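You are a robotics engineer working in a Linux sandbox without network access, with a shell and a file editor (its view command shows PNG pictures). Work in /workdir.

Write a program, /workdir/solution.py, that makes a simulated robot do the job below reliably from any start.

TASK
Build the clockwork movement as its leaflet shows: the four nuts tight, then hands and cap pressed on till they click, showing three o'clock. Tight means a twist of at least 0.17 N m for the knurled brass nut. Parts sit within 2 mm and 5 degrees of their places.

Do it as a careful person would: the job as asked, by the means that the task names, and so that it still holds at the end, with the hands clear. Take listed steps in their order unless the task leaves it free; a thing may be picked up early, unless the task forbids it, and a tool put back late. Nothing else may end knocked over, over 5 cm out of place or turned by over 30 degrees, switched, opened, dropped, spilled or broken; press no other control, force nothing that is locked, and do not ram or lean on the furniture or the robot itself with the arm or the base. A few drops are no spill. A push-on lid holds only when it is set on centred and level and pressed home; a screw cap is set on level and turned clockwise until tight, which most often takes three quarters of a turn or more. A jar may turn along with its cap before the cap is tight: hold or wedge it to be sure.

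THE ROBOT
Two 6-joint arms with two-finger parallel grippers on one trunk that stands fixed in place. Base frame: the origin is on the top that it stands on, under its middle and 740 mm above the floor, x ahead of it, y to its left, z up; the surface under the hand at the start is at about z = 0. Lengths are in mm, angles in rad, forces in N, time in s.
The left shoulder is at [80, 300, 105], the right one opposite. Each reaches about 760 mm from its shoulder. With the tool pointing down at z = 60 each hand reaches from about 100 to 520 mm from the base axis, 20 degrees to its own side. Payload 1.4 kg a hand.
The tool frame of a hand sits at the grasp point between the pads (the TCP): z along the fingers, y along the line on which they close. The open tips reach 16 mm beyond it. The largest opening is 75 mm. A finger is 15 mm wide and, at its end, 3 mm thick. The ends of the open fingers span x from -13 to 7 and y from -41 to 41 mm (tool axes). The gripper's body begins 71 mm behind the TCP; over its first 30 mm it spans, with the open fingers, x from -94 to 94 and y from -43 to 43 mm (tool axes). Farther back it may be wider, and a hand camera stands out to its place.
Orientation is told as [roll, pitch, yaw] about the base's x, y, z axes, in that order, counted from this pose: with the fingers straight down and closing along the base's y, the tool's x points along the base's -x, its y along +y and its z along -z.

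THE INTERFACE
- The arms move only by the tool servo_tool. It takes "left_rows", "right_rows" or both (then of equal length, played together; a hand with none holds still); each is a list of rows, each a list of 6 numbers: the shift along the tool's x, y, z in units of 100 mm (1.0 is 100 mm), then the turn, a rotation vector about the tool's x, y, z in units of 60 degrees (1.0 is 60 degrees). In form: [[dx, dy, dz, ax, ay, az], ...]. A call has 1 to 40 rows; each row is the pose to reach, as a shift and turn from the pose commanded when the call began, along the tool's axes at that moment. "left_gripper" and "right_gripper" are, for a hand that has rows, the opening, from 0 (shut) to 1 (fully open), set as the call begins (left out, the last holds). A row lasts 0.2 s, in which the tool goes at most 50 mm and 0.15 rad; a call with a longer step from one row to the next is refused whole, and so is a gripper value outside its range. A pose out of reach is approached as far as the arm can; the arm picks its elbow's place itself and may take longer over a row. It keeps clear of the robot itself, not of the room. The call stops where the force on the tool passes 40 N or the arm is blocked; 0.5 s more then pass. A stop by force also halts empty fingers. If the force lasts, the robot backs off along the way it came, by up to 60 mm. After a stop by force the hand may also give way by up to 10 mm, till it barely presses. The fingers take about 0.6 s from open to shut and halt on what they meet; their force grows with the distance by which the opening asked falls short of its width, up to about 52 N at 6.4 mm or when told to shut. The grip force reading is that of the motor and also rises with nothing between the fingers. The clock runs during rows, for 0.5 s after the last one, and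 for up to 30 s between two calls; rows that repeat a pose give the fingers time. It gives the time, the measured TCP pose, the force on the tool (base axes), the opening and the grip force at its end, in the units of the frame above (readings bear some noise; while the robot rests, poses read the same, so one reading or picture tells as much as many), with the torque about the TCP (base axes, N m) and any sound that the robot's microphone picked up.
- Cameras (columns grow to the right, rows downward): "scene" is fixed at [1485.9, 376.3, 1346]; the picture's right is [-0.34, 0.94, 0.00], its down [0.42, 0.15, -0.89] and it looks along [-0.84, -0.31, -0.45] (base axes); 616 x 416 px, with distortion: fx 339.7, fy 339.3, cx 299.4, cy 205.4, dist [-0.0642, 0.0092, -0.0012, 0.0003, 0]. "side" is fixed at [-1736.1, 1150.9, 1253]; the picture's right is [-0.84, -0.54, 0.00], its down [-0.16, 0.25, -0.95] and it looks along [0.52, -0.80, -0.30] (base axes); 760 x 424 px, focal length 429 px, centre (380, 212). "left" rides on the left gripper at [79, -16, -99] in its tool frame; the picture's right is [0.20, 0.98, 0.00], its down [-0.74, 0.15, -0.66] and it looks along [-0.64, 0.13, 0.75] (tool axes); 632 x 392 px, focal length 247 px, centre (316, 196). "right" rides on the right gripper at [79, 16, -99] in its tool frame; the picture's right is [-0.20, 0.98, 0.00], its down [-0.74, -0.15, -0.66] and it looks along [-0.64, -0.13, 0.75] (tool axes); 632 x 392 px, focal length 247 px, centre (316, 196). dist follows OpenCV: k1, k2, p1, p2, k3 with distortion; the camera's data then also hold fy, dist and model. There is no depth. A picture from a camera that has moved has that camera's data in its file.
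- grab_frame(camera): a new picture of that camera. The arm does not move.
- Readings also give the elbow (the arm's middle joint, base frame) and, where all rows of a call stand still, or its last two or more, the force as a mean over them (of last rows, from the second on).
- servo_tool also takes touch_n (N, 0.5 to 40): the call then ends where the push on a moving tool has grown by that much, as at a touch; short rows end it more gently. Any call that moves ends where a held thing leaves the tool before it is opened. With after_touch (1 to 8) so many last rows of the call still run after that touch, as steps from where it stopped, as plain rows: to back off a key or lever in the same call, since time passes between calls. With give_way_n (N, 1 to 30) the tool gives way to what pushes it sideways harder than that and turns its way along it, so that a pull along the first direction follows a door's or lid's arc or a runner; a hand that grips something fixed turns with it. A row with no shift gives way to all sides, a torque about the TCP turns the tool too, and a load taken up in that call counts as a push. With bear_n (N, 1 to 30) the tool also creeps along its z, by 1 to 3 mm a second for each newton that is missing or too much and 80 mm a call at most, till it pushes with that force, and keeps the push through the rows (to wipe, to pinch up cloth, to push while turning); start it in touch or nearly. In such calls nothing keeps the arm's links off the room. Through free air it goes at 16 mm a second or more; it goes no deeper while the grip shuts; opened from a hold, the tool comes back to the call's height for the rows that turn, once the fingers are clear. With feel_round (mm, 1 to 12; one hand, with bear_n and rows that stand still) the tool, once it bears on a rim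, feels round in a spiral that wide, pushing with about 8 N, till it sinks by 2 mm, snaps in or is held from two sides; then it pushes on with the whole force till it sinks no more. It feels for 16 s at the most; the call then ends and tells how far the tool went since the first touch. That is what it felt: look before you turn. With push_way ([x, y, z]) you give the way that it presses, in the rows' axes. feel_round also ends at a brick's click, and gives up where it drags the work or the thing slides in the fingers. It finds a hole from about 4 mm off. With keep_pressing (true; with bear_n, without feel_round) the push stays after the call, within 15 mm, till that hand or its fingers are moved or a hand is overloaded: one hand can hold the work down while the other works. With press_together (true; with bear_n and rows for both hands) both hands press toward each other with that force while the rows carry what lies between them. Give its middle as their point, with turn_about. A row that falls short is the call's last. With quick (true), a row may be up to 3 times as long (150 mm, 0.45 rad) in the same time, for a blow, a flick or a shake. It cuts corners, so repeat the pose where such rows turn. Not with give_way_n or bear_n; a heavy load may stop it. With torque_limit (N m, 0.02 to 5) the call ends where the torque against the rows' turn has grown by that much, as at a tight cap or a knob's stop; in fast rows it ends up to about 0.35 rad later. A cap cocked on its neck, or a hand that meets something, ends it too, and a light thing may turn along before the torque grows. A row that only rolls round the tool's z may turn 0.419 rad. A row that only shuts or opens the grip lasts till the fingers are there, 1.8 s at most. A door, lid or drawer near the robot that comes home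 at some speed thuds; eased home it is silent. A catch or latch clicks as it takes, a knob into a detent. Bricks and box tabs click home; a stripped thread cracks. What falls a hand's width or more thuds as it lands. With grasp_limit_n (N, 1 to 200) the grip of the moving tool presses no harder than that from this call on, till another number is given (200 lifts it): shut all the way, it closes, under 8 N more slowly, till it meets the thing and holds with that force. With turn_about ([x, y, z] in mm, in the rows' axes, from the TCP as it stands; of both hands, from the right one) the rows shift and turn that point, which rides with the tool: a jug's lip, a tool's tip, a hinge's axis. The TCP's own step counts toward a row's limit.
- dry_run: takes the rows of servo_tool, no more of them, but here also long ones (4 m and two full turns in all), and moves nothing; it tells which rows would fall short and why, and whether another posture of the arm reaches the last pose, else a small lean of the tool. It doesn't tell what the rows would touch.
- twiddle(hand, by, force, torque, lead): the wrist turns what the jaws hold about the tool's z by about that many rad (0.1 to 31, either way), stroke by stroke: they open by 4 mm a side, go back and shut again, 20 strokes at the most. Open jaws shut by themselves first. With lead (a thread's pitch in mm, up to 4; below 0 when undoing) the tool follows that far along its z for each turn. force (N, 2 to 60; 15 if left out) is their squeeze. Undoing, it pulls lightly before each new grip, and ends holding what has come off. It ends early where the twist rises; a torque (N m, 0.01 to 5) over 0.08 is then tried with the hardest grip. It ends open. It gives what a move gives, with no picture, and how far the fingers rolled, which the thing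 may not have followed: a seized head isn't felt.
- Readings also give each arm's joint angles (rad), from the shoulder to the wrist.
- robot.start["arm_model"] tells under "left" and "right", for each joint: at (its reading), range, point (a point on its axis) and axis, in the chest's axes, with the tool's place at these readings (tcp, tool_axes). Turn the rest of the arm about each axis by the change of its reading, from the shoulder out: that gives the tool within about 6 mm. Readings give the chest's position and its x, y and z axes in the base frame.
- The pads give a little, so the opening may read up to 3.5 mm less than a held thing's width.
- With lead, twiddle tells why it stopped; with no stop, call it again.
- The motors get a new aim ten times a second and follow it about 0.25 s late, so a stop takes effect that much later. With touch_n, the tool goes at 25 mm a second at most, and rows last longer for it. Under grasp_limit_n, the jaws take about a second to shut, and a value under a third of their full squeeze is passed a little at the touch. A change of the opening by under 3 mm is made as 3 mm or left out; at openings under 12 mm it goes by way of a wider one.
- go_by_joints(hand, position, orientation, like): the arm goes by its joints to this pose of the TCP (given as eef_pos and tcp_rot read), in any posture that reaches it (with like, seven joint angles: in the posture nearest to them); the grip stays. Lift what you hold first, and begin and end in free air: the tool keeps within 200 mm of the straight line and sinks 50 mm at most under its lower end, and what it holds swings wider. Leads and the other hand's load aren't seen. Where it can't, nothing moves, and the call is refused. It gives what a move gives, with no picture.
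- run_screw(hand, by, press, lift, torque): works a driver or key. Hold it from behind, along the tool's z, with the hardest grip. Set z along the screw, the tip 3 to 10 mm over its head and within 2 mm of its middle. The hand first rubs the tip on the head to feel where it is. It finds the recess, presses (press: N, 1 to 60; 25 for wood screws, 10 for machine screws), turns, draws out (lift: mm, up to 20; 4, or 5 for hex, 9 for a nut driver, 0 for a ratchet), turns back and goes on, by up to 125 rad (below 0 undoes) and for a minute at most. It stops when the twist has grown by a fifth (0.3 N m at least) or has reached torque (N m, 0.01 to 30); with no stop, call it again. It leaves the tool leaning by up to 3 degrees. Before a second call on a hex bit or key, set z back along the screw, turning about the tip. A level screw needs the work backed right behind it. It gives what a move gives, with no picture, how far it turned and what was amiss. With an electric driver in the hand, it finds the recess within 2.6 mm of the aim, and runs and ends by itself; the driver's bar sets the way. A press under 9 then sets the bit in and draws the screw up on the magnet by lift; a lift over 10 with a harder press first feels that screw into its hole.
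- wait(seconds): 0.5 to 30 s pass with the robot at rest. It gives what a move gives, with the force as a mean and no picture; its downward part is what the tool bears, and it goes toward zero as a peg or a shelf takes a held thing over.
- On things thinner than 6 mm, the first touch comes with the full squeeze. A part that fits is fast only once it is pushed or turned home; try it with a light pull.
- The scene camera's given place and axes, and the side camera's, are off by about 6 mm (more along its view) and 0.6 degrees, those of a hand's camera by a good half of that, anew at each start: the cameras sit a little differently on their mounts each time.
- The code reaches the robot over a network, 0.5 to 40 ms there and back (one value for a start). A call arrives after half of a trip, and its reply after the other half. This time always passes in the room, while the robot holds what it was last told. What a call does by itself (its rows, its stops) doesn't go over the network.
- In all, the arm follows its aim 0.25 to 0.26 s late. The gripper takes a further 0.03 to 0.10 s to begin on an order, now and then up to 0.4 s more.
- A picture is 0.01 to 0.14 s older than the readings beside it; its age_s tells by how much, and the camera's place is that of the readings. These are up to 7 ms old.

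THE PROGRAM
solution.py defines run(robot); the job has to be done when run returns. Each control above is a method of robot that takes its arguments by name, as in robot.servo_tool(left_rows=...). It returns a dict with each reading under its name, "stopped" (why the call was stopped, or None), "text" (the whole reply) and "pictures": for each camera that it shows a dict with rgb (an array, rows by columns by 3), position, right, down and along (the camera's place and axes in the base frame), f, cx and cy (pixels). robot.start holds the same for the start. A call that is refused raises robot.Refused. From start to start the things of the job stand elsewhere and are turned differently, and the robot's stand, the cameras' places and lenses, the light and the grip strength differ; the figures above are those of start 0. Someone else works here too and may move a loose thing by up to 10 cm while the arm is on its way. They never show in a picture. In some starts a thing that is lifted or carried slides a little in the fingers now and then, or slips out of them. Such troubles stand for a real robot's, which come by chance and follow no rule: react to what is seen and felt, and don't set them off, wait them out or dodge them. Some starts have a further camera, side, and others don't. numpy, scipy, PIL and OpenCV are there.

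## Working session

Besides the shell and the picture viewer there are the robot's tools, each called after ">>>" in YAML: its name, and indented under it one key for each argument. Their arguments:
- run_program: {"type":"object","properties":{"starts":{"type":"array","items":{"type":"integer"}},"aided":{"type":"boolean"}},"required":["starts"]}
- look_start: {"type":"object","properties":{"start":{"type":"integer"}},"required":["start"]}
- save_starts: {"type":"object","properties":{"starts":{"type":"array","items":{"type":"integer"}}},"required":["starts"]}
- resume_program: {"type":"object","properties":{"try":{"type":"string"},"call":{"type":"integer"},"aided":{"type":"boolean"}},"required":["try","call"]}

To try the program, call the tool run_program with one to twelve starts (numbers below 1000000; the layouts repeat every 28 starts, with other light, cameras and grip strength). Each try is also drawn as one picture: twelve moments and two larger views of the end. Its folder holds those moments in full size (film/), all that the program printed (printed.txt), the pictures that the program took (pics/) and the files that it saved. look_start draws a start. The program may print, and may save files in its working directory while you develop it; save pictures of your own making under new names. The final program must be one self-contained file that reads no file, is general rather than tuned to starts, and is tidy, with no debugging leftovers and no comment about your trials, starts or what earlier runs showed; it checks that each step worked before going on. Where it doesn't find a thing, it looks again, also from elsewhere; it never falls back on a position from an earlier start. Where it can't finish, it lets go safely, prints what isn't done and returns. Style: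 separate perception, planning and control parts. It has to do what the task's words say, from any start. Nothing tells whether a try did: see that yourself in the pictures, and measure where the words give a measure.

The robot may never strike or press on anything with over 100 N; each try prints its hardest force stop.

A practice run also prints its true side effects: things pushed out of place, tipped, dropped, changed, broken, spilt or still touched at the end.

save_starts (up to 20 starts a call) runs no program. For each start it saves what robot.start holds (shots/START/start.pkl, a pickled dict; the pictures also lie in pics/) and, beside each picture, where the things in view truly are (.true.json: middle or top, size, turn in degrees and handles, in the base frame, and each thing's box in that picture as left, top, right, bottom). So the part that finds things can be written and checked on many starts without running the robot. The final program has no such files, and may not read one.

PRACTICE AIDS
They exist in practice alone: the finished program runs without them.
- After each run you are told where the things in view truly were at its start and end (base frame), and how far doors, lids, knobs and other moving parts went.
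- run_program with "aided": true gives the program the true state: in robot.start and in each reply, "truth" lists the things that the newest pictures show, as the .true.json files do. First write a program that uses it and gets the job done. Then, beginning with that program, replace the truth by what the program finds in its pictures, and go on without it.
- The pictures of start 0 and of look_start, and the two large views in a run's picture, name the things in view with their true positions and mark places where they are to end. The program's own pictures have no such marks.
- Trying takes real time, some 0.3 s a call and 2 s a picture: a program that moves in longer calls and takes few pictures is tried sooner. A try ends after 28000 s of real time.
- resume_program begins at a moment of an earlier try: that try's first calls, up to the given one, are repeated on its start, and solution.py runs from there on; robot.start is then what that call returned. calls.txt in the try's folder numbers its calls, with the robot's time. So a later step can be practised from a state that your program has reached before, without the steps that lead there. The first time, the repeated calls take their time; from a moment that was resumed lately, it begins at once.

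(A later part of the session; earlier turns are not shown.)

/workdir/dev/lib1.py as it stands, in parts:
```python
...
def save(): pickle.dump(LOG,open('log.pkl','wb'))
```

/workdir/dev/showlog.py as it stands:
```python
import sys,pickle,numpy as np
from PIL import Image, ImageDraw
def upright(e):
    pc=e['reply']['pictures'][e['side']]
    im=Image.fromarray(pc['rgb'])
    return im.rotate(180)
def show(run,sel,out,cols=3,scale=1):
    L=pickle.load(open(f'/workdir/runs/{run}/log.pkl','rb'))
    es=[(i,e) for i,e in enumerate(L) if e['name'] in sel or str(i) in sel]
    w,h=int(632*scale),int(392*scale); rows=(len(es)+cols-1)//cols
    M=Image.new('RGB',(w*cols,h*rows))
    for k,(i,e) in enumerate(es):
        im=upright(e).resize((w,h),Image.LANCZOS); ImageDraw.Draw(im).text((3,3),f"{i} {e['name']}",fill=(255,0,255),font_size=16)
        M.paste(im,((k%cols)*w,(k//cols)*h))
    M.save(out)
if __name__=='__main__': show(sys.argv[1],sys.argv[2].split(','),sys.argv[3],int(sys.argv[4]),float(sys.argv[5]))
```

View /tmp/a.png

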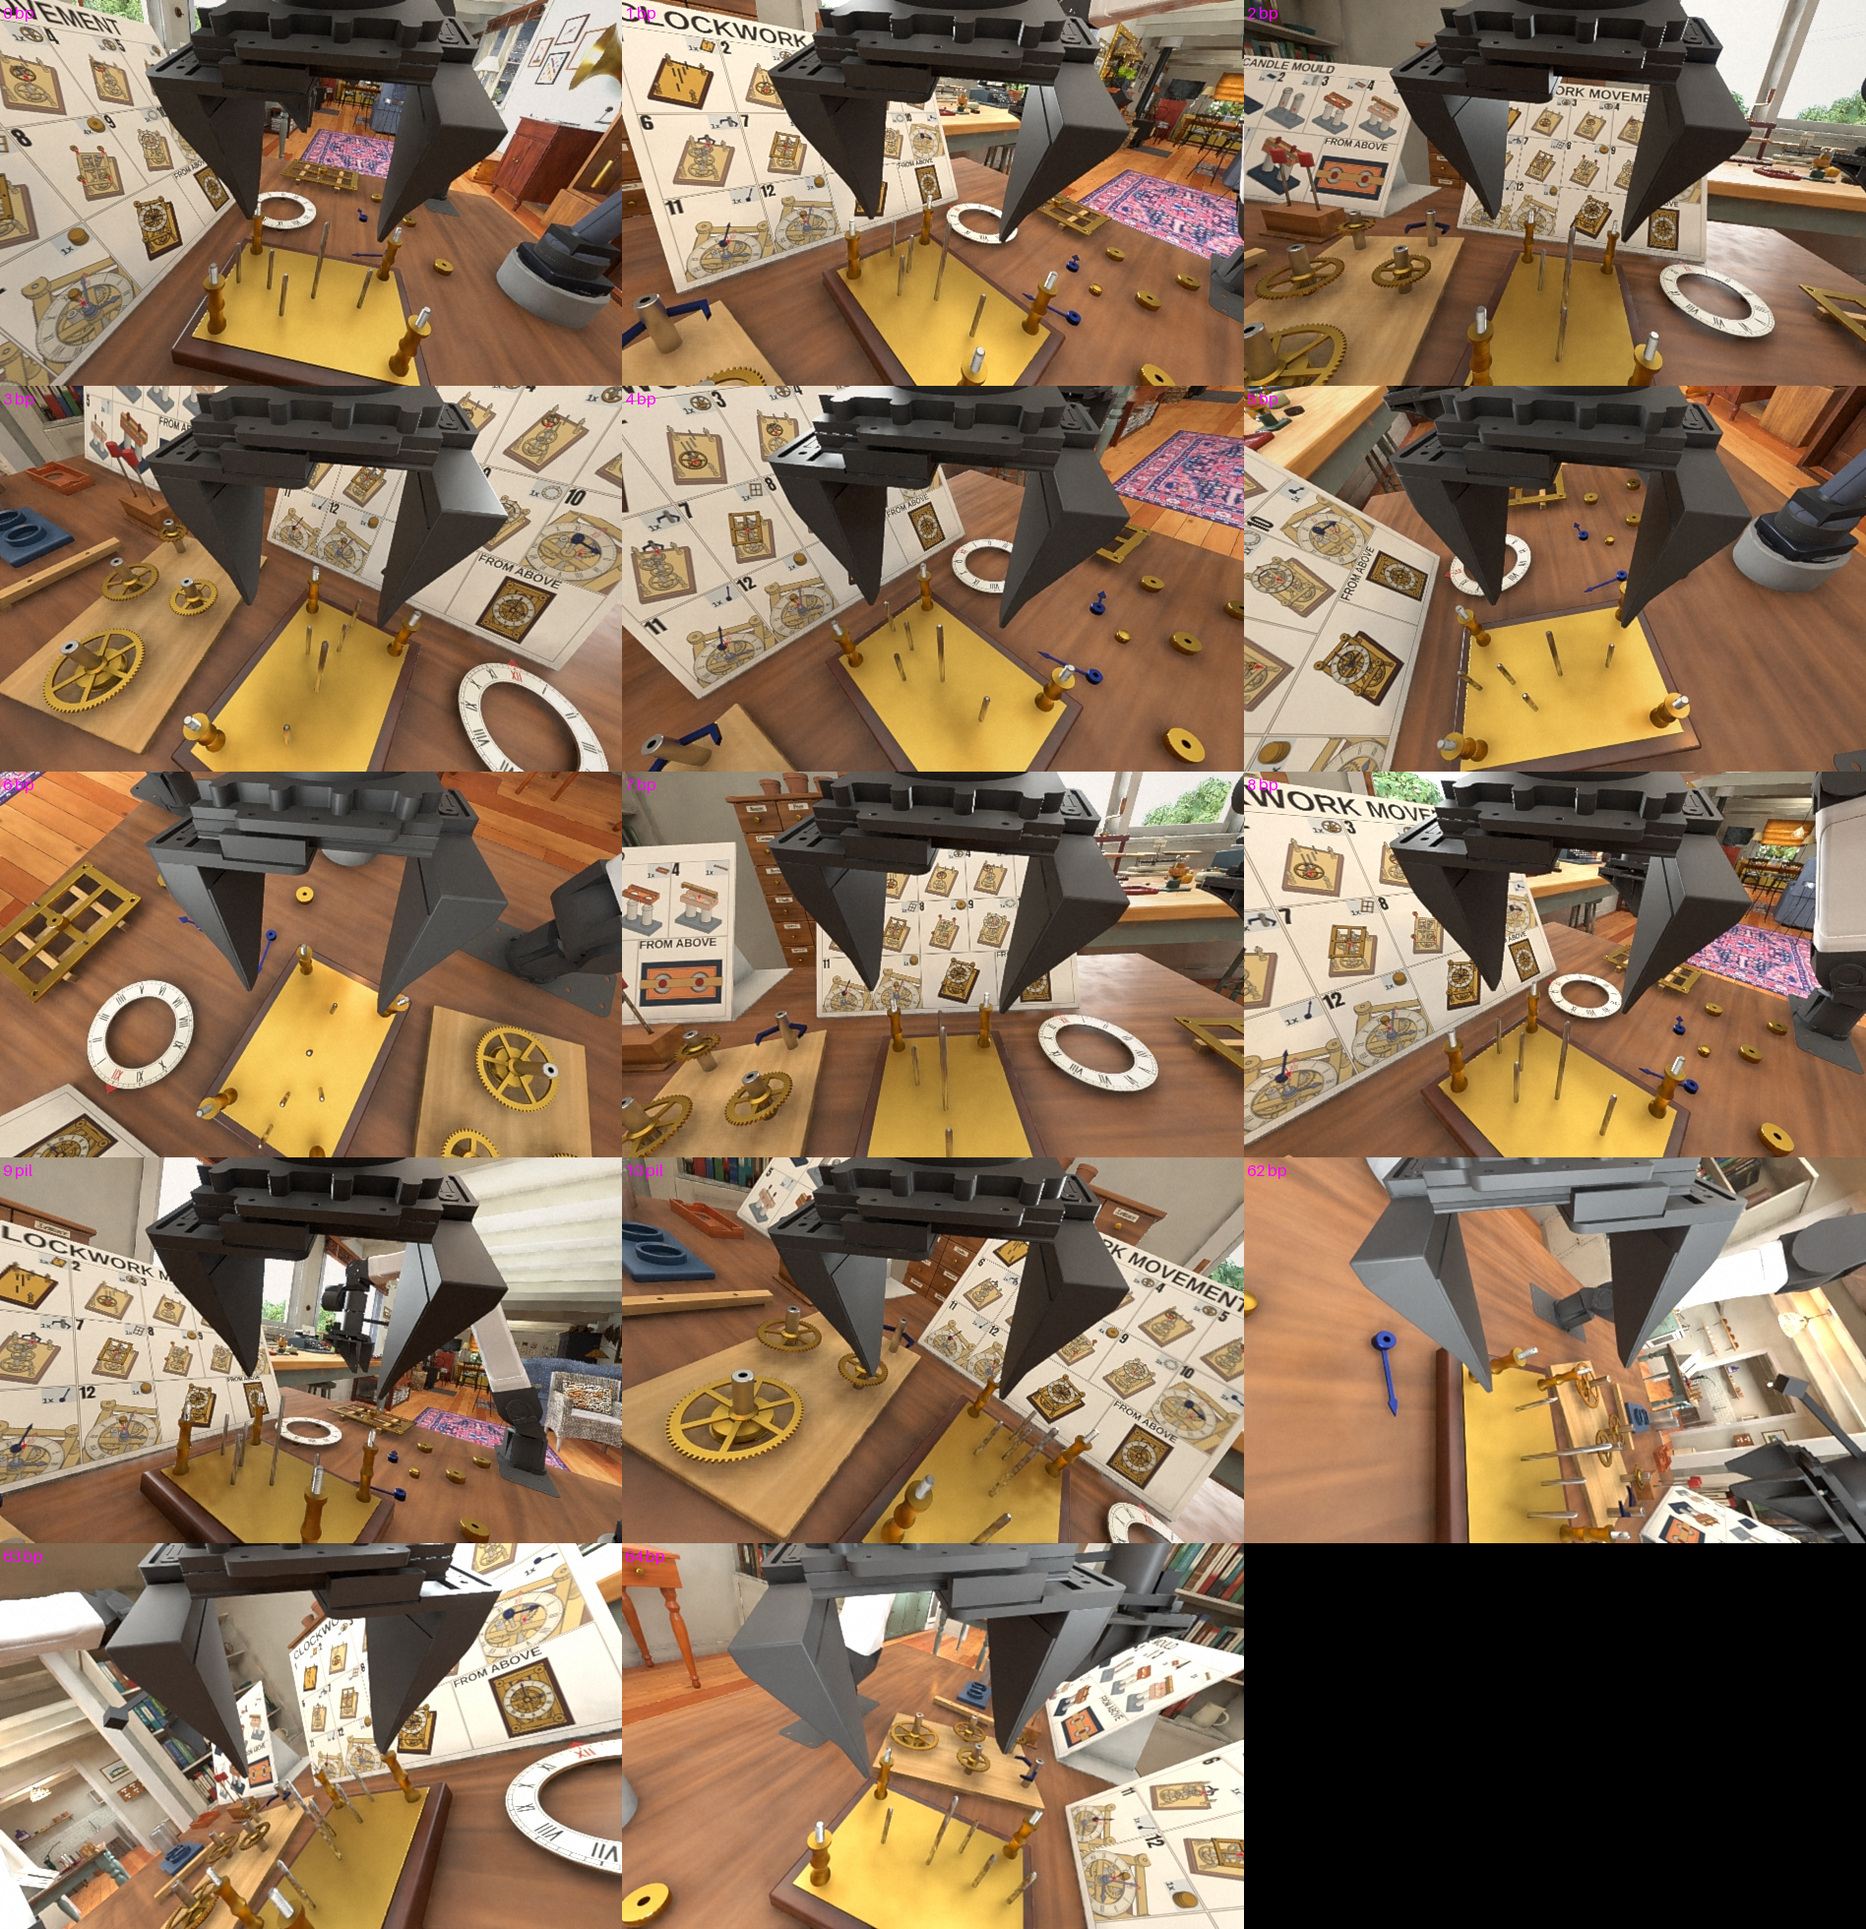

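View /tmp/b.png

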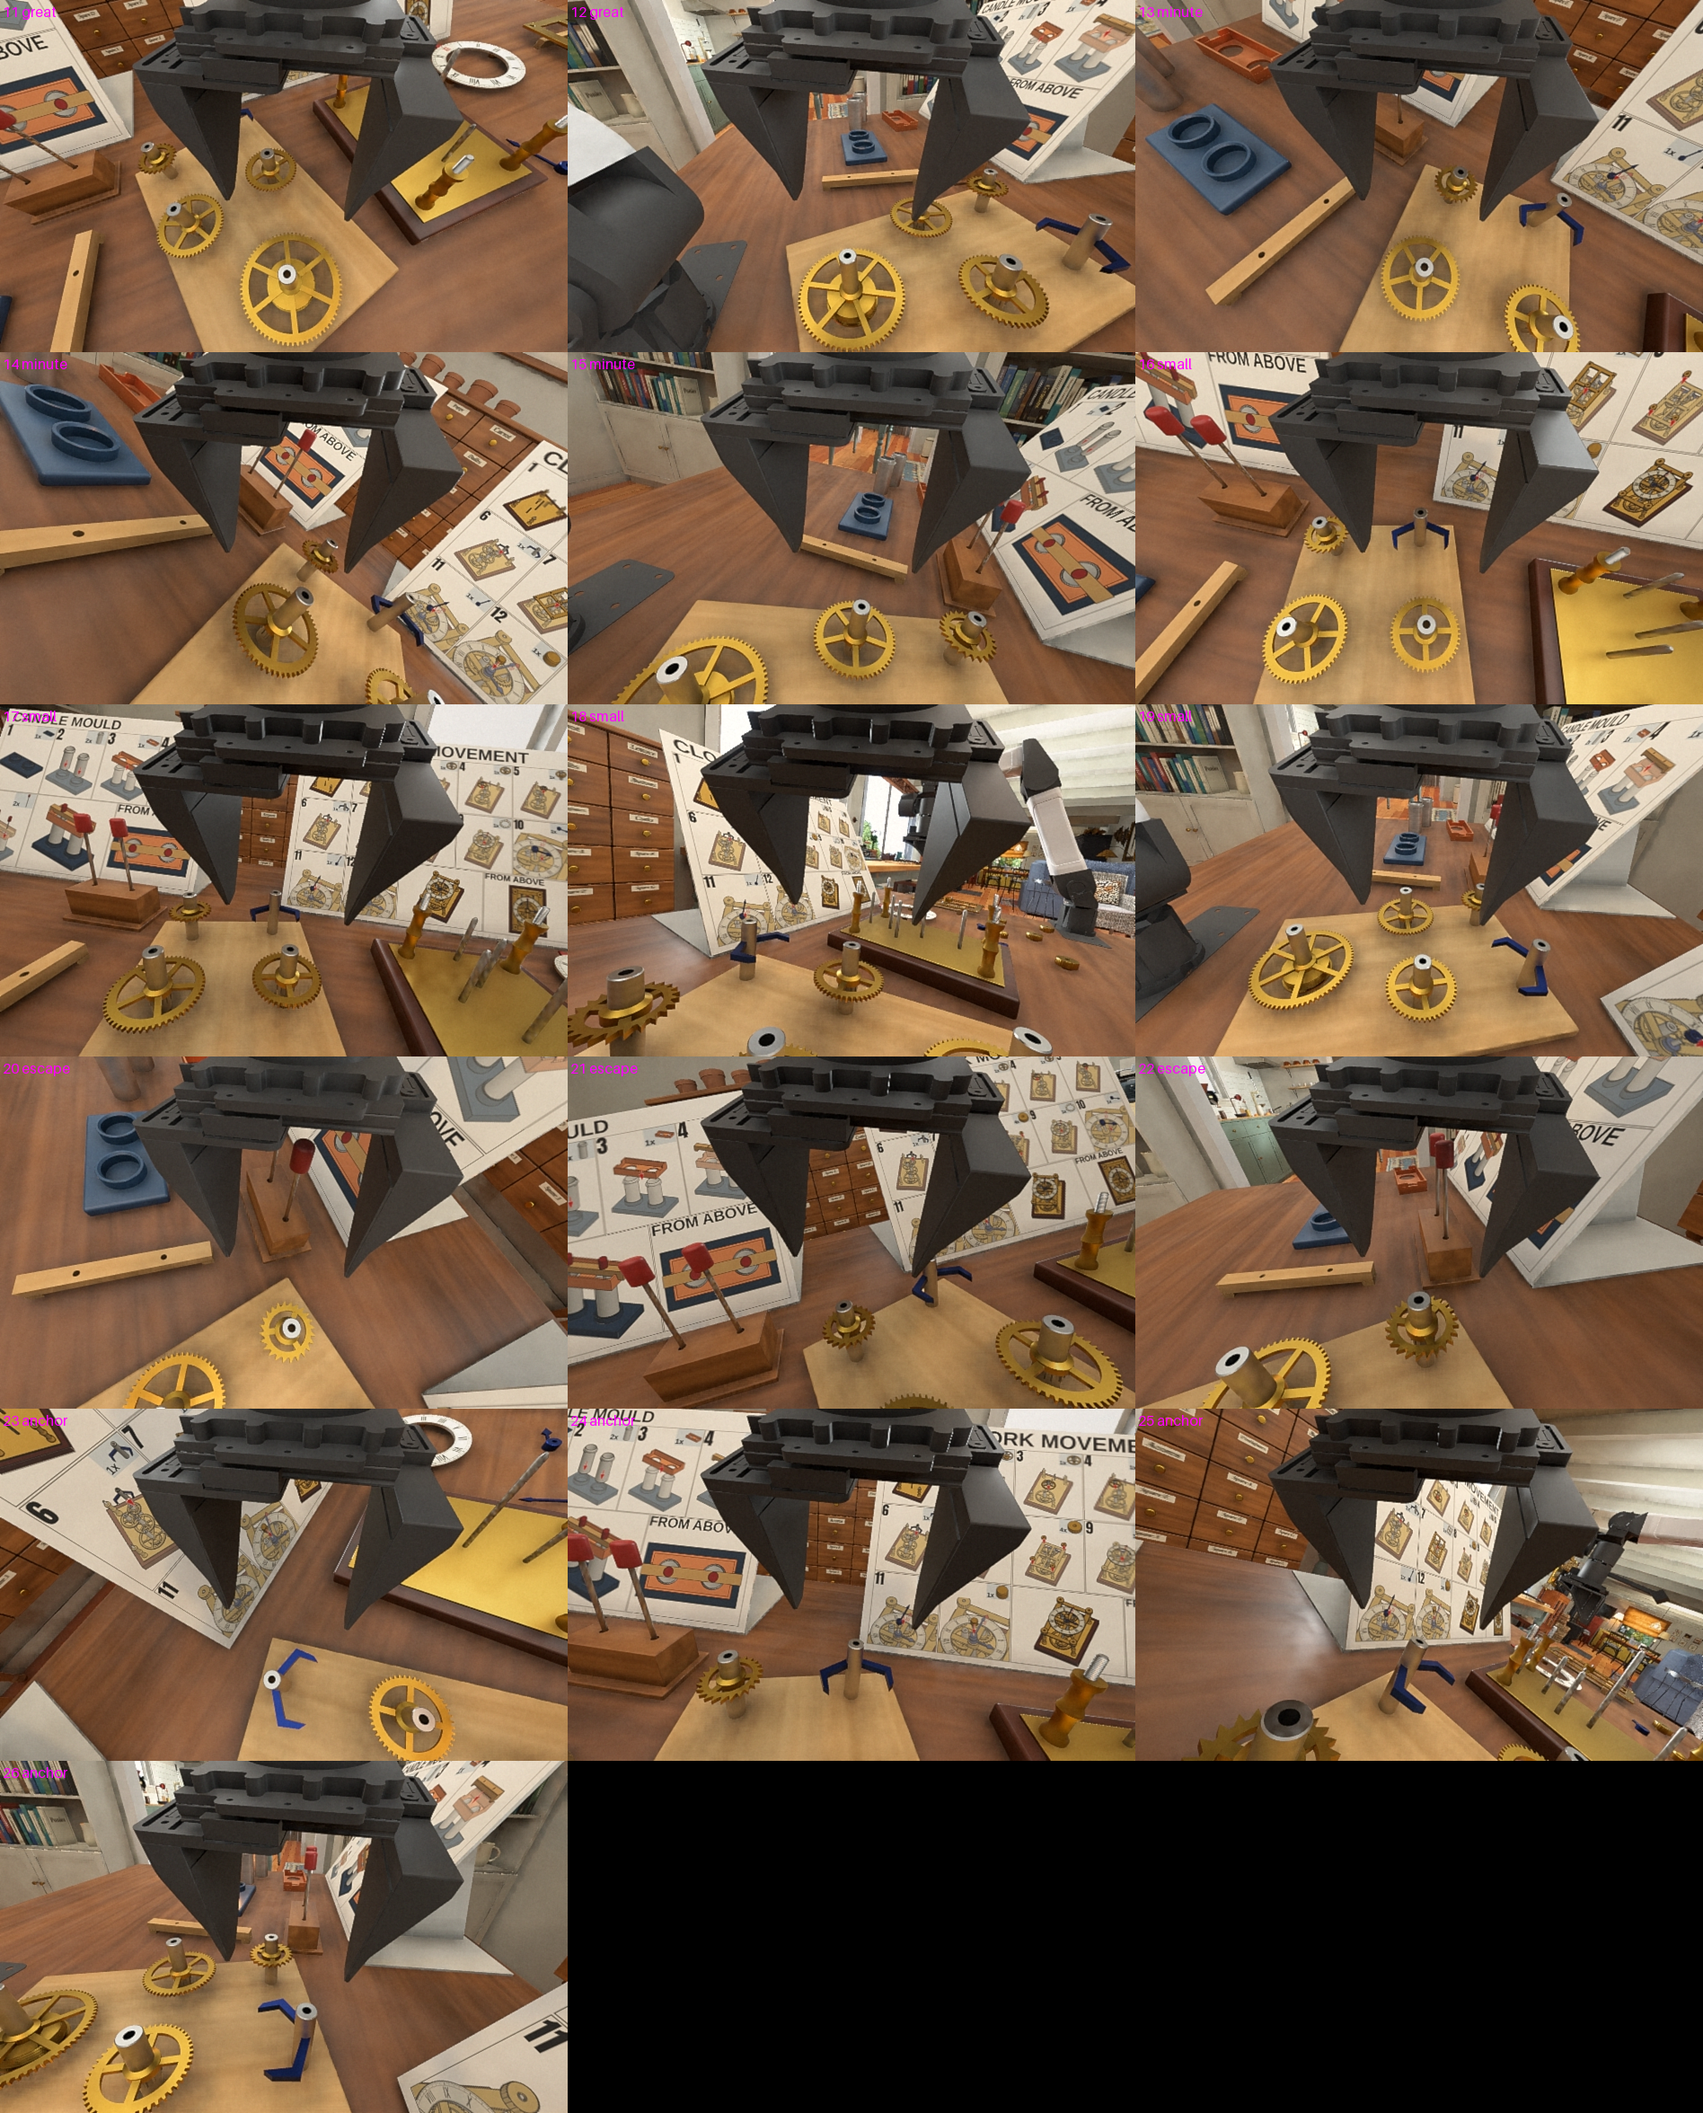

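```bash
cd /workdir; python3 - <<'EOF'
import pickle,sys
from PIL import Image, ImageDraw
L=pickle.load(open('runs/005_start4/log.pkl','rb'))
def crops(names,out,box,scale,cols):
    es=[(i,e) for i,e in enumerate(L) if e['name'] in names]
    w,h=int((box[2]-box[0])*scale),int((box[3]-box[1])*scale)
    M=Image.new('RGB',(w*cols,h*((len(es)+cols-1)//cols)))
    for k,(i,e) in enumerate(es):
        im=Image.fromarray(e['reply']['pictures'][e['side']]['rgb']).rotate(180).crop(box).resize((w,h),Image.LANCZOS)
        ImageDraw.Draw(im).text((3,3),f"{i} {e['name']}",fill=(255,0,255),font_size=16); M.paste(im,((k%cols)*w,(k//cols)*h))
    M.save(out)
crops(['fp','dial'],'/tmp/a.png',(150,180,480,392),1.8,3)
crops(['hour','min','cap','nut'],'/tmp/b.png',(236,240,396,380),2.4,4)
EOF
```

```text
(no output)
```

View /tmp/a.png

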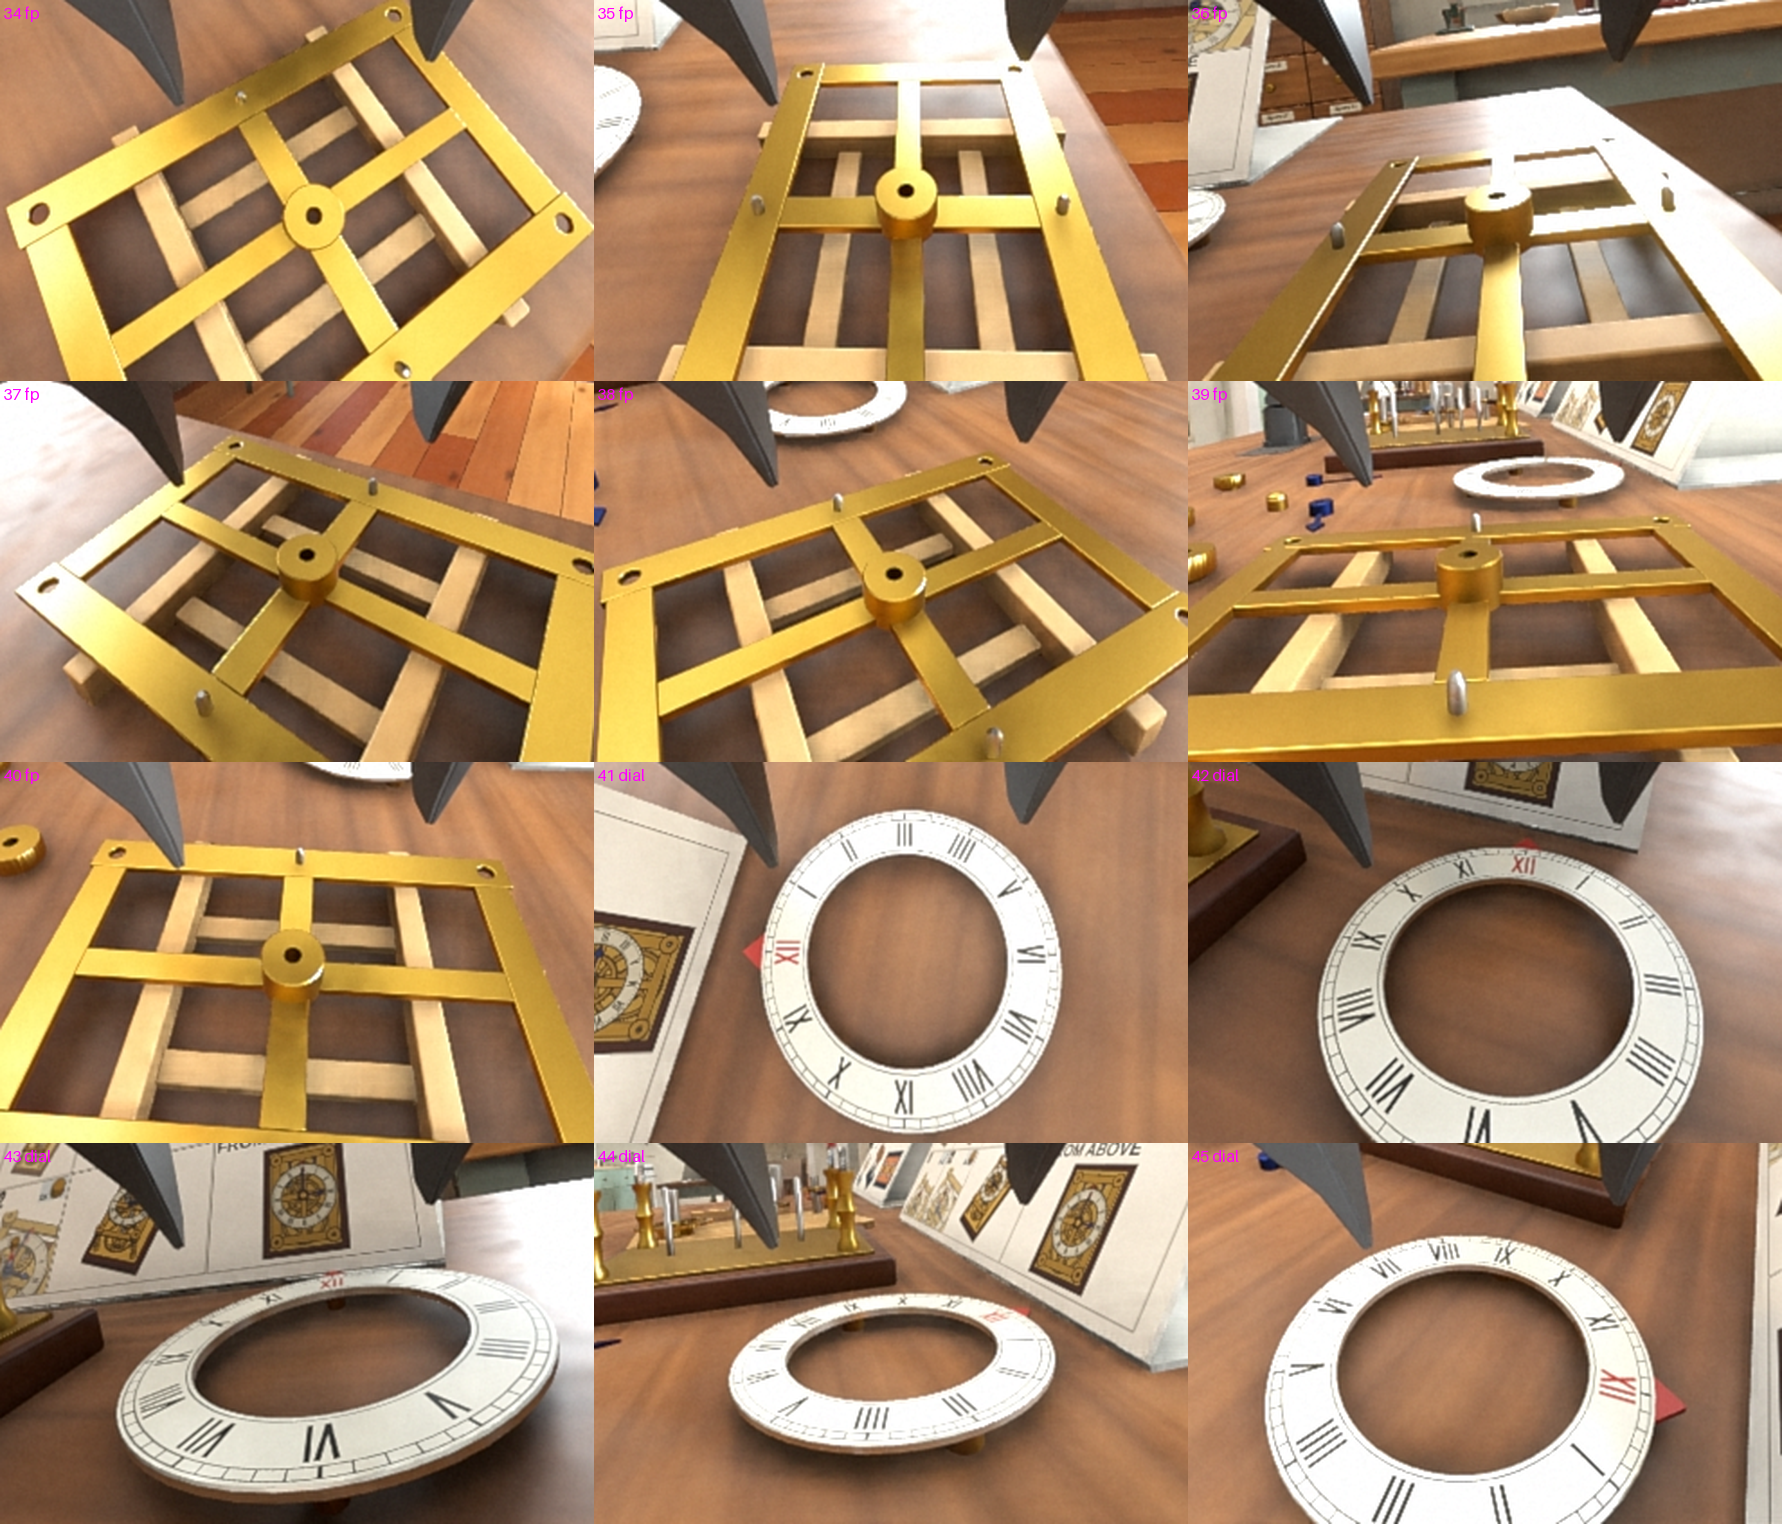

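View /tmp/b.png

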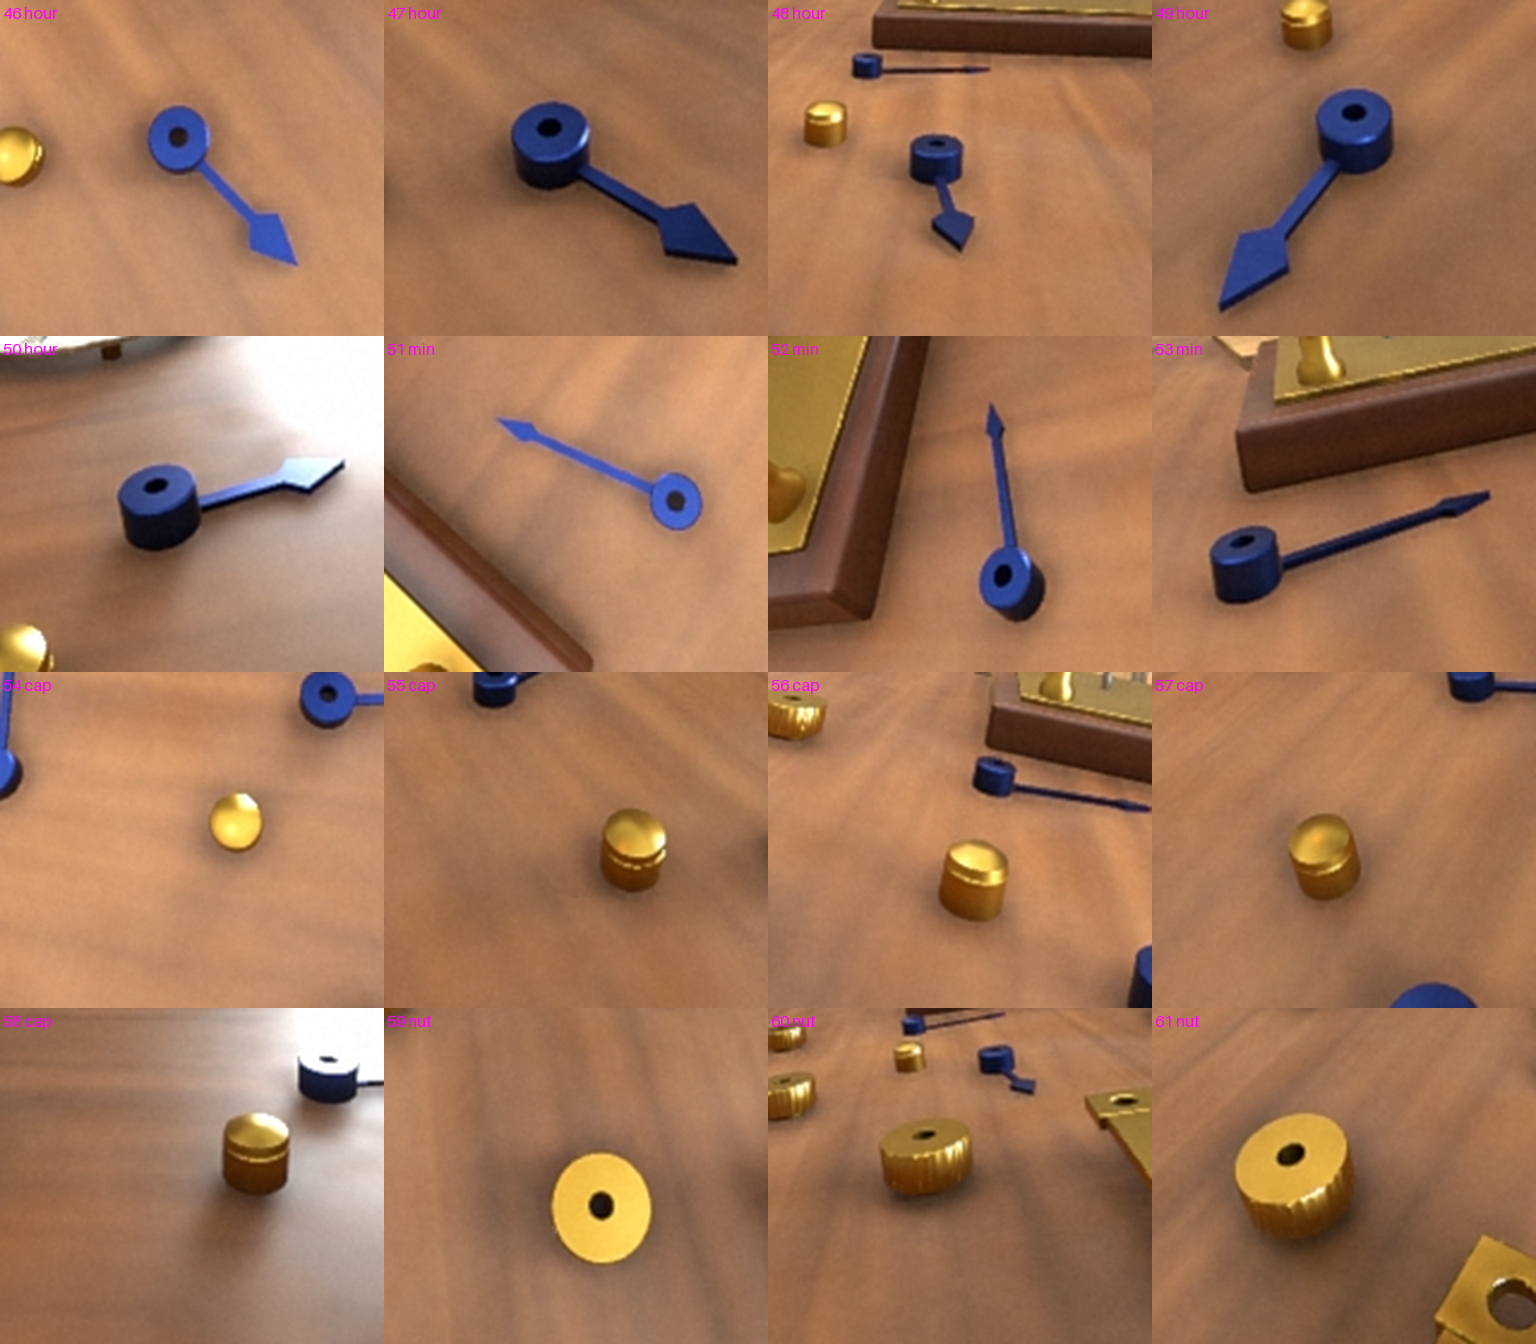

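```bash
cd /workdir; python3 dev/showlog.py 005_start4 leaf /tmp/a.png 3 1
```

```text
(no output)
```

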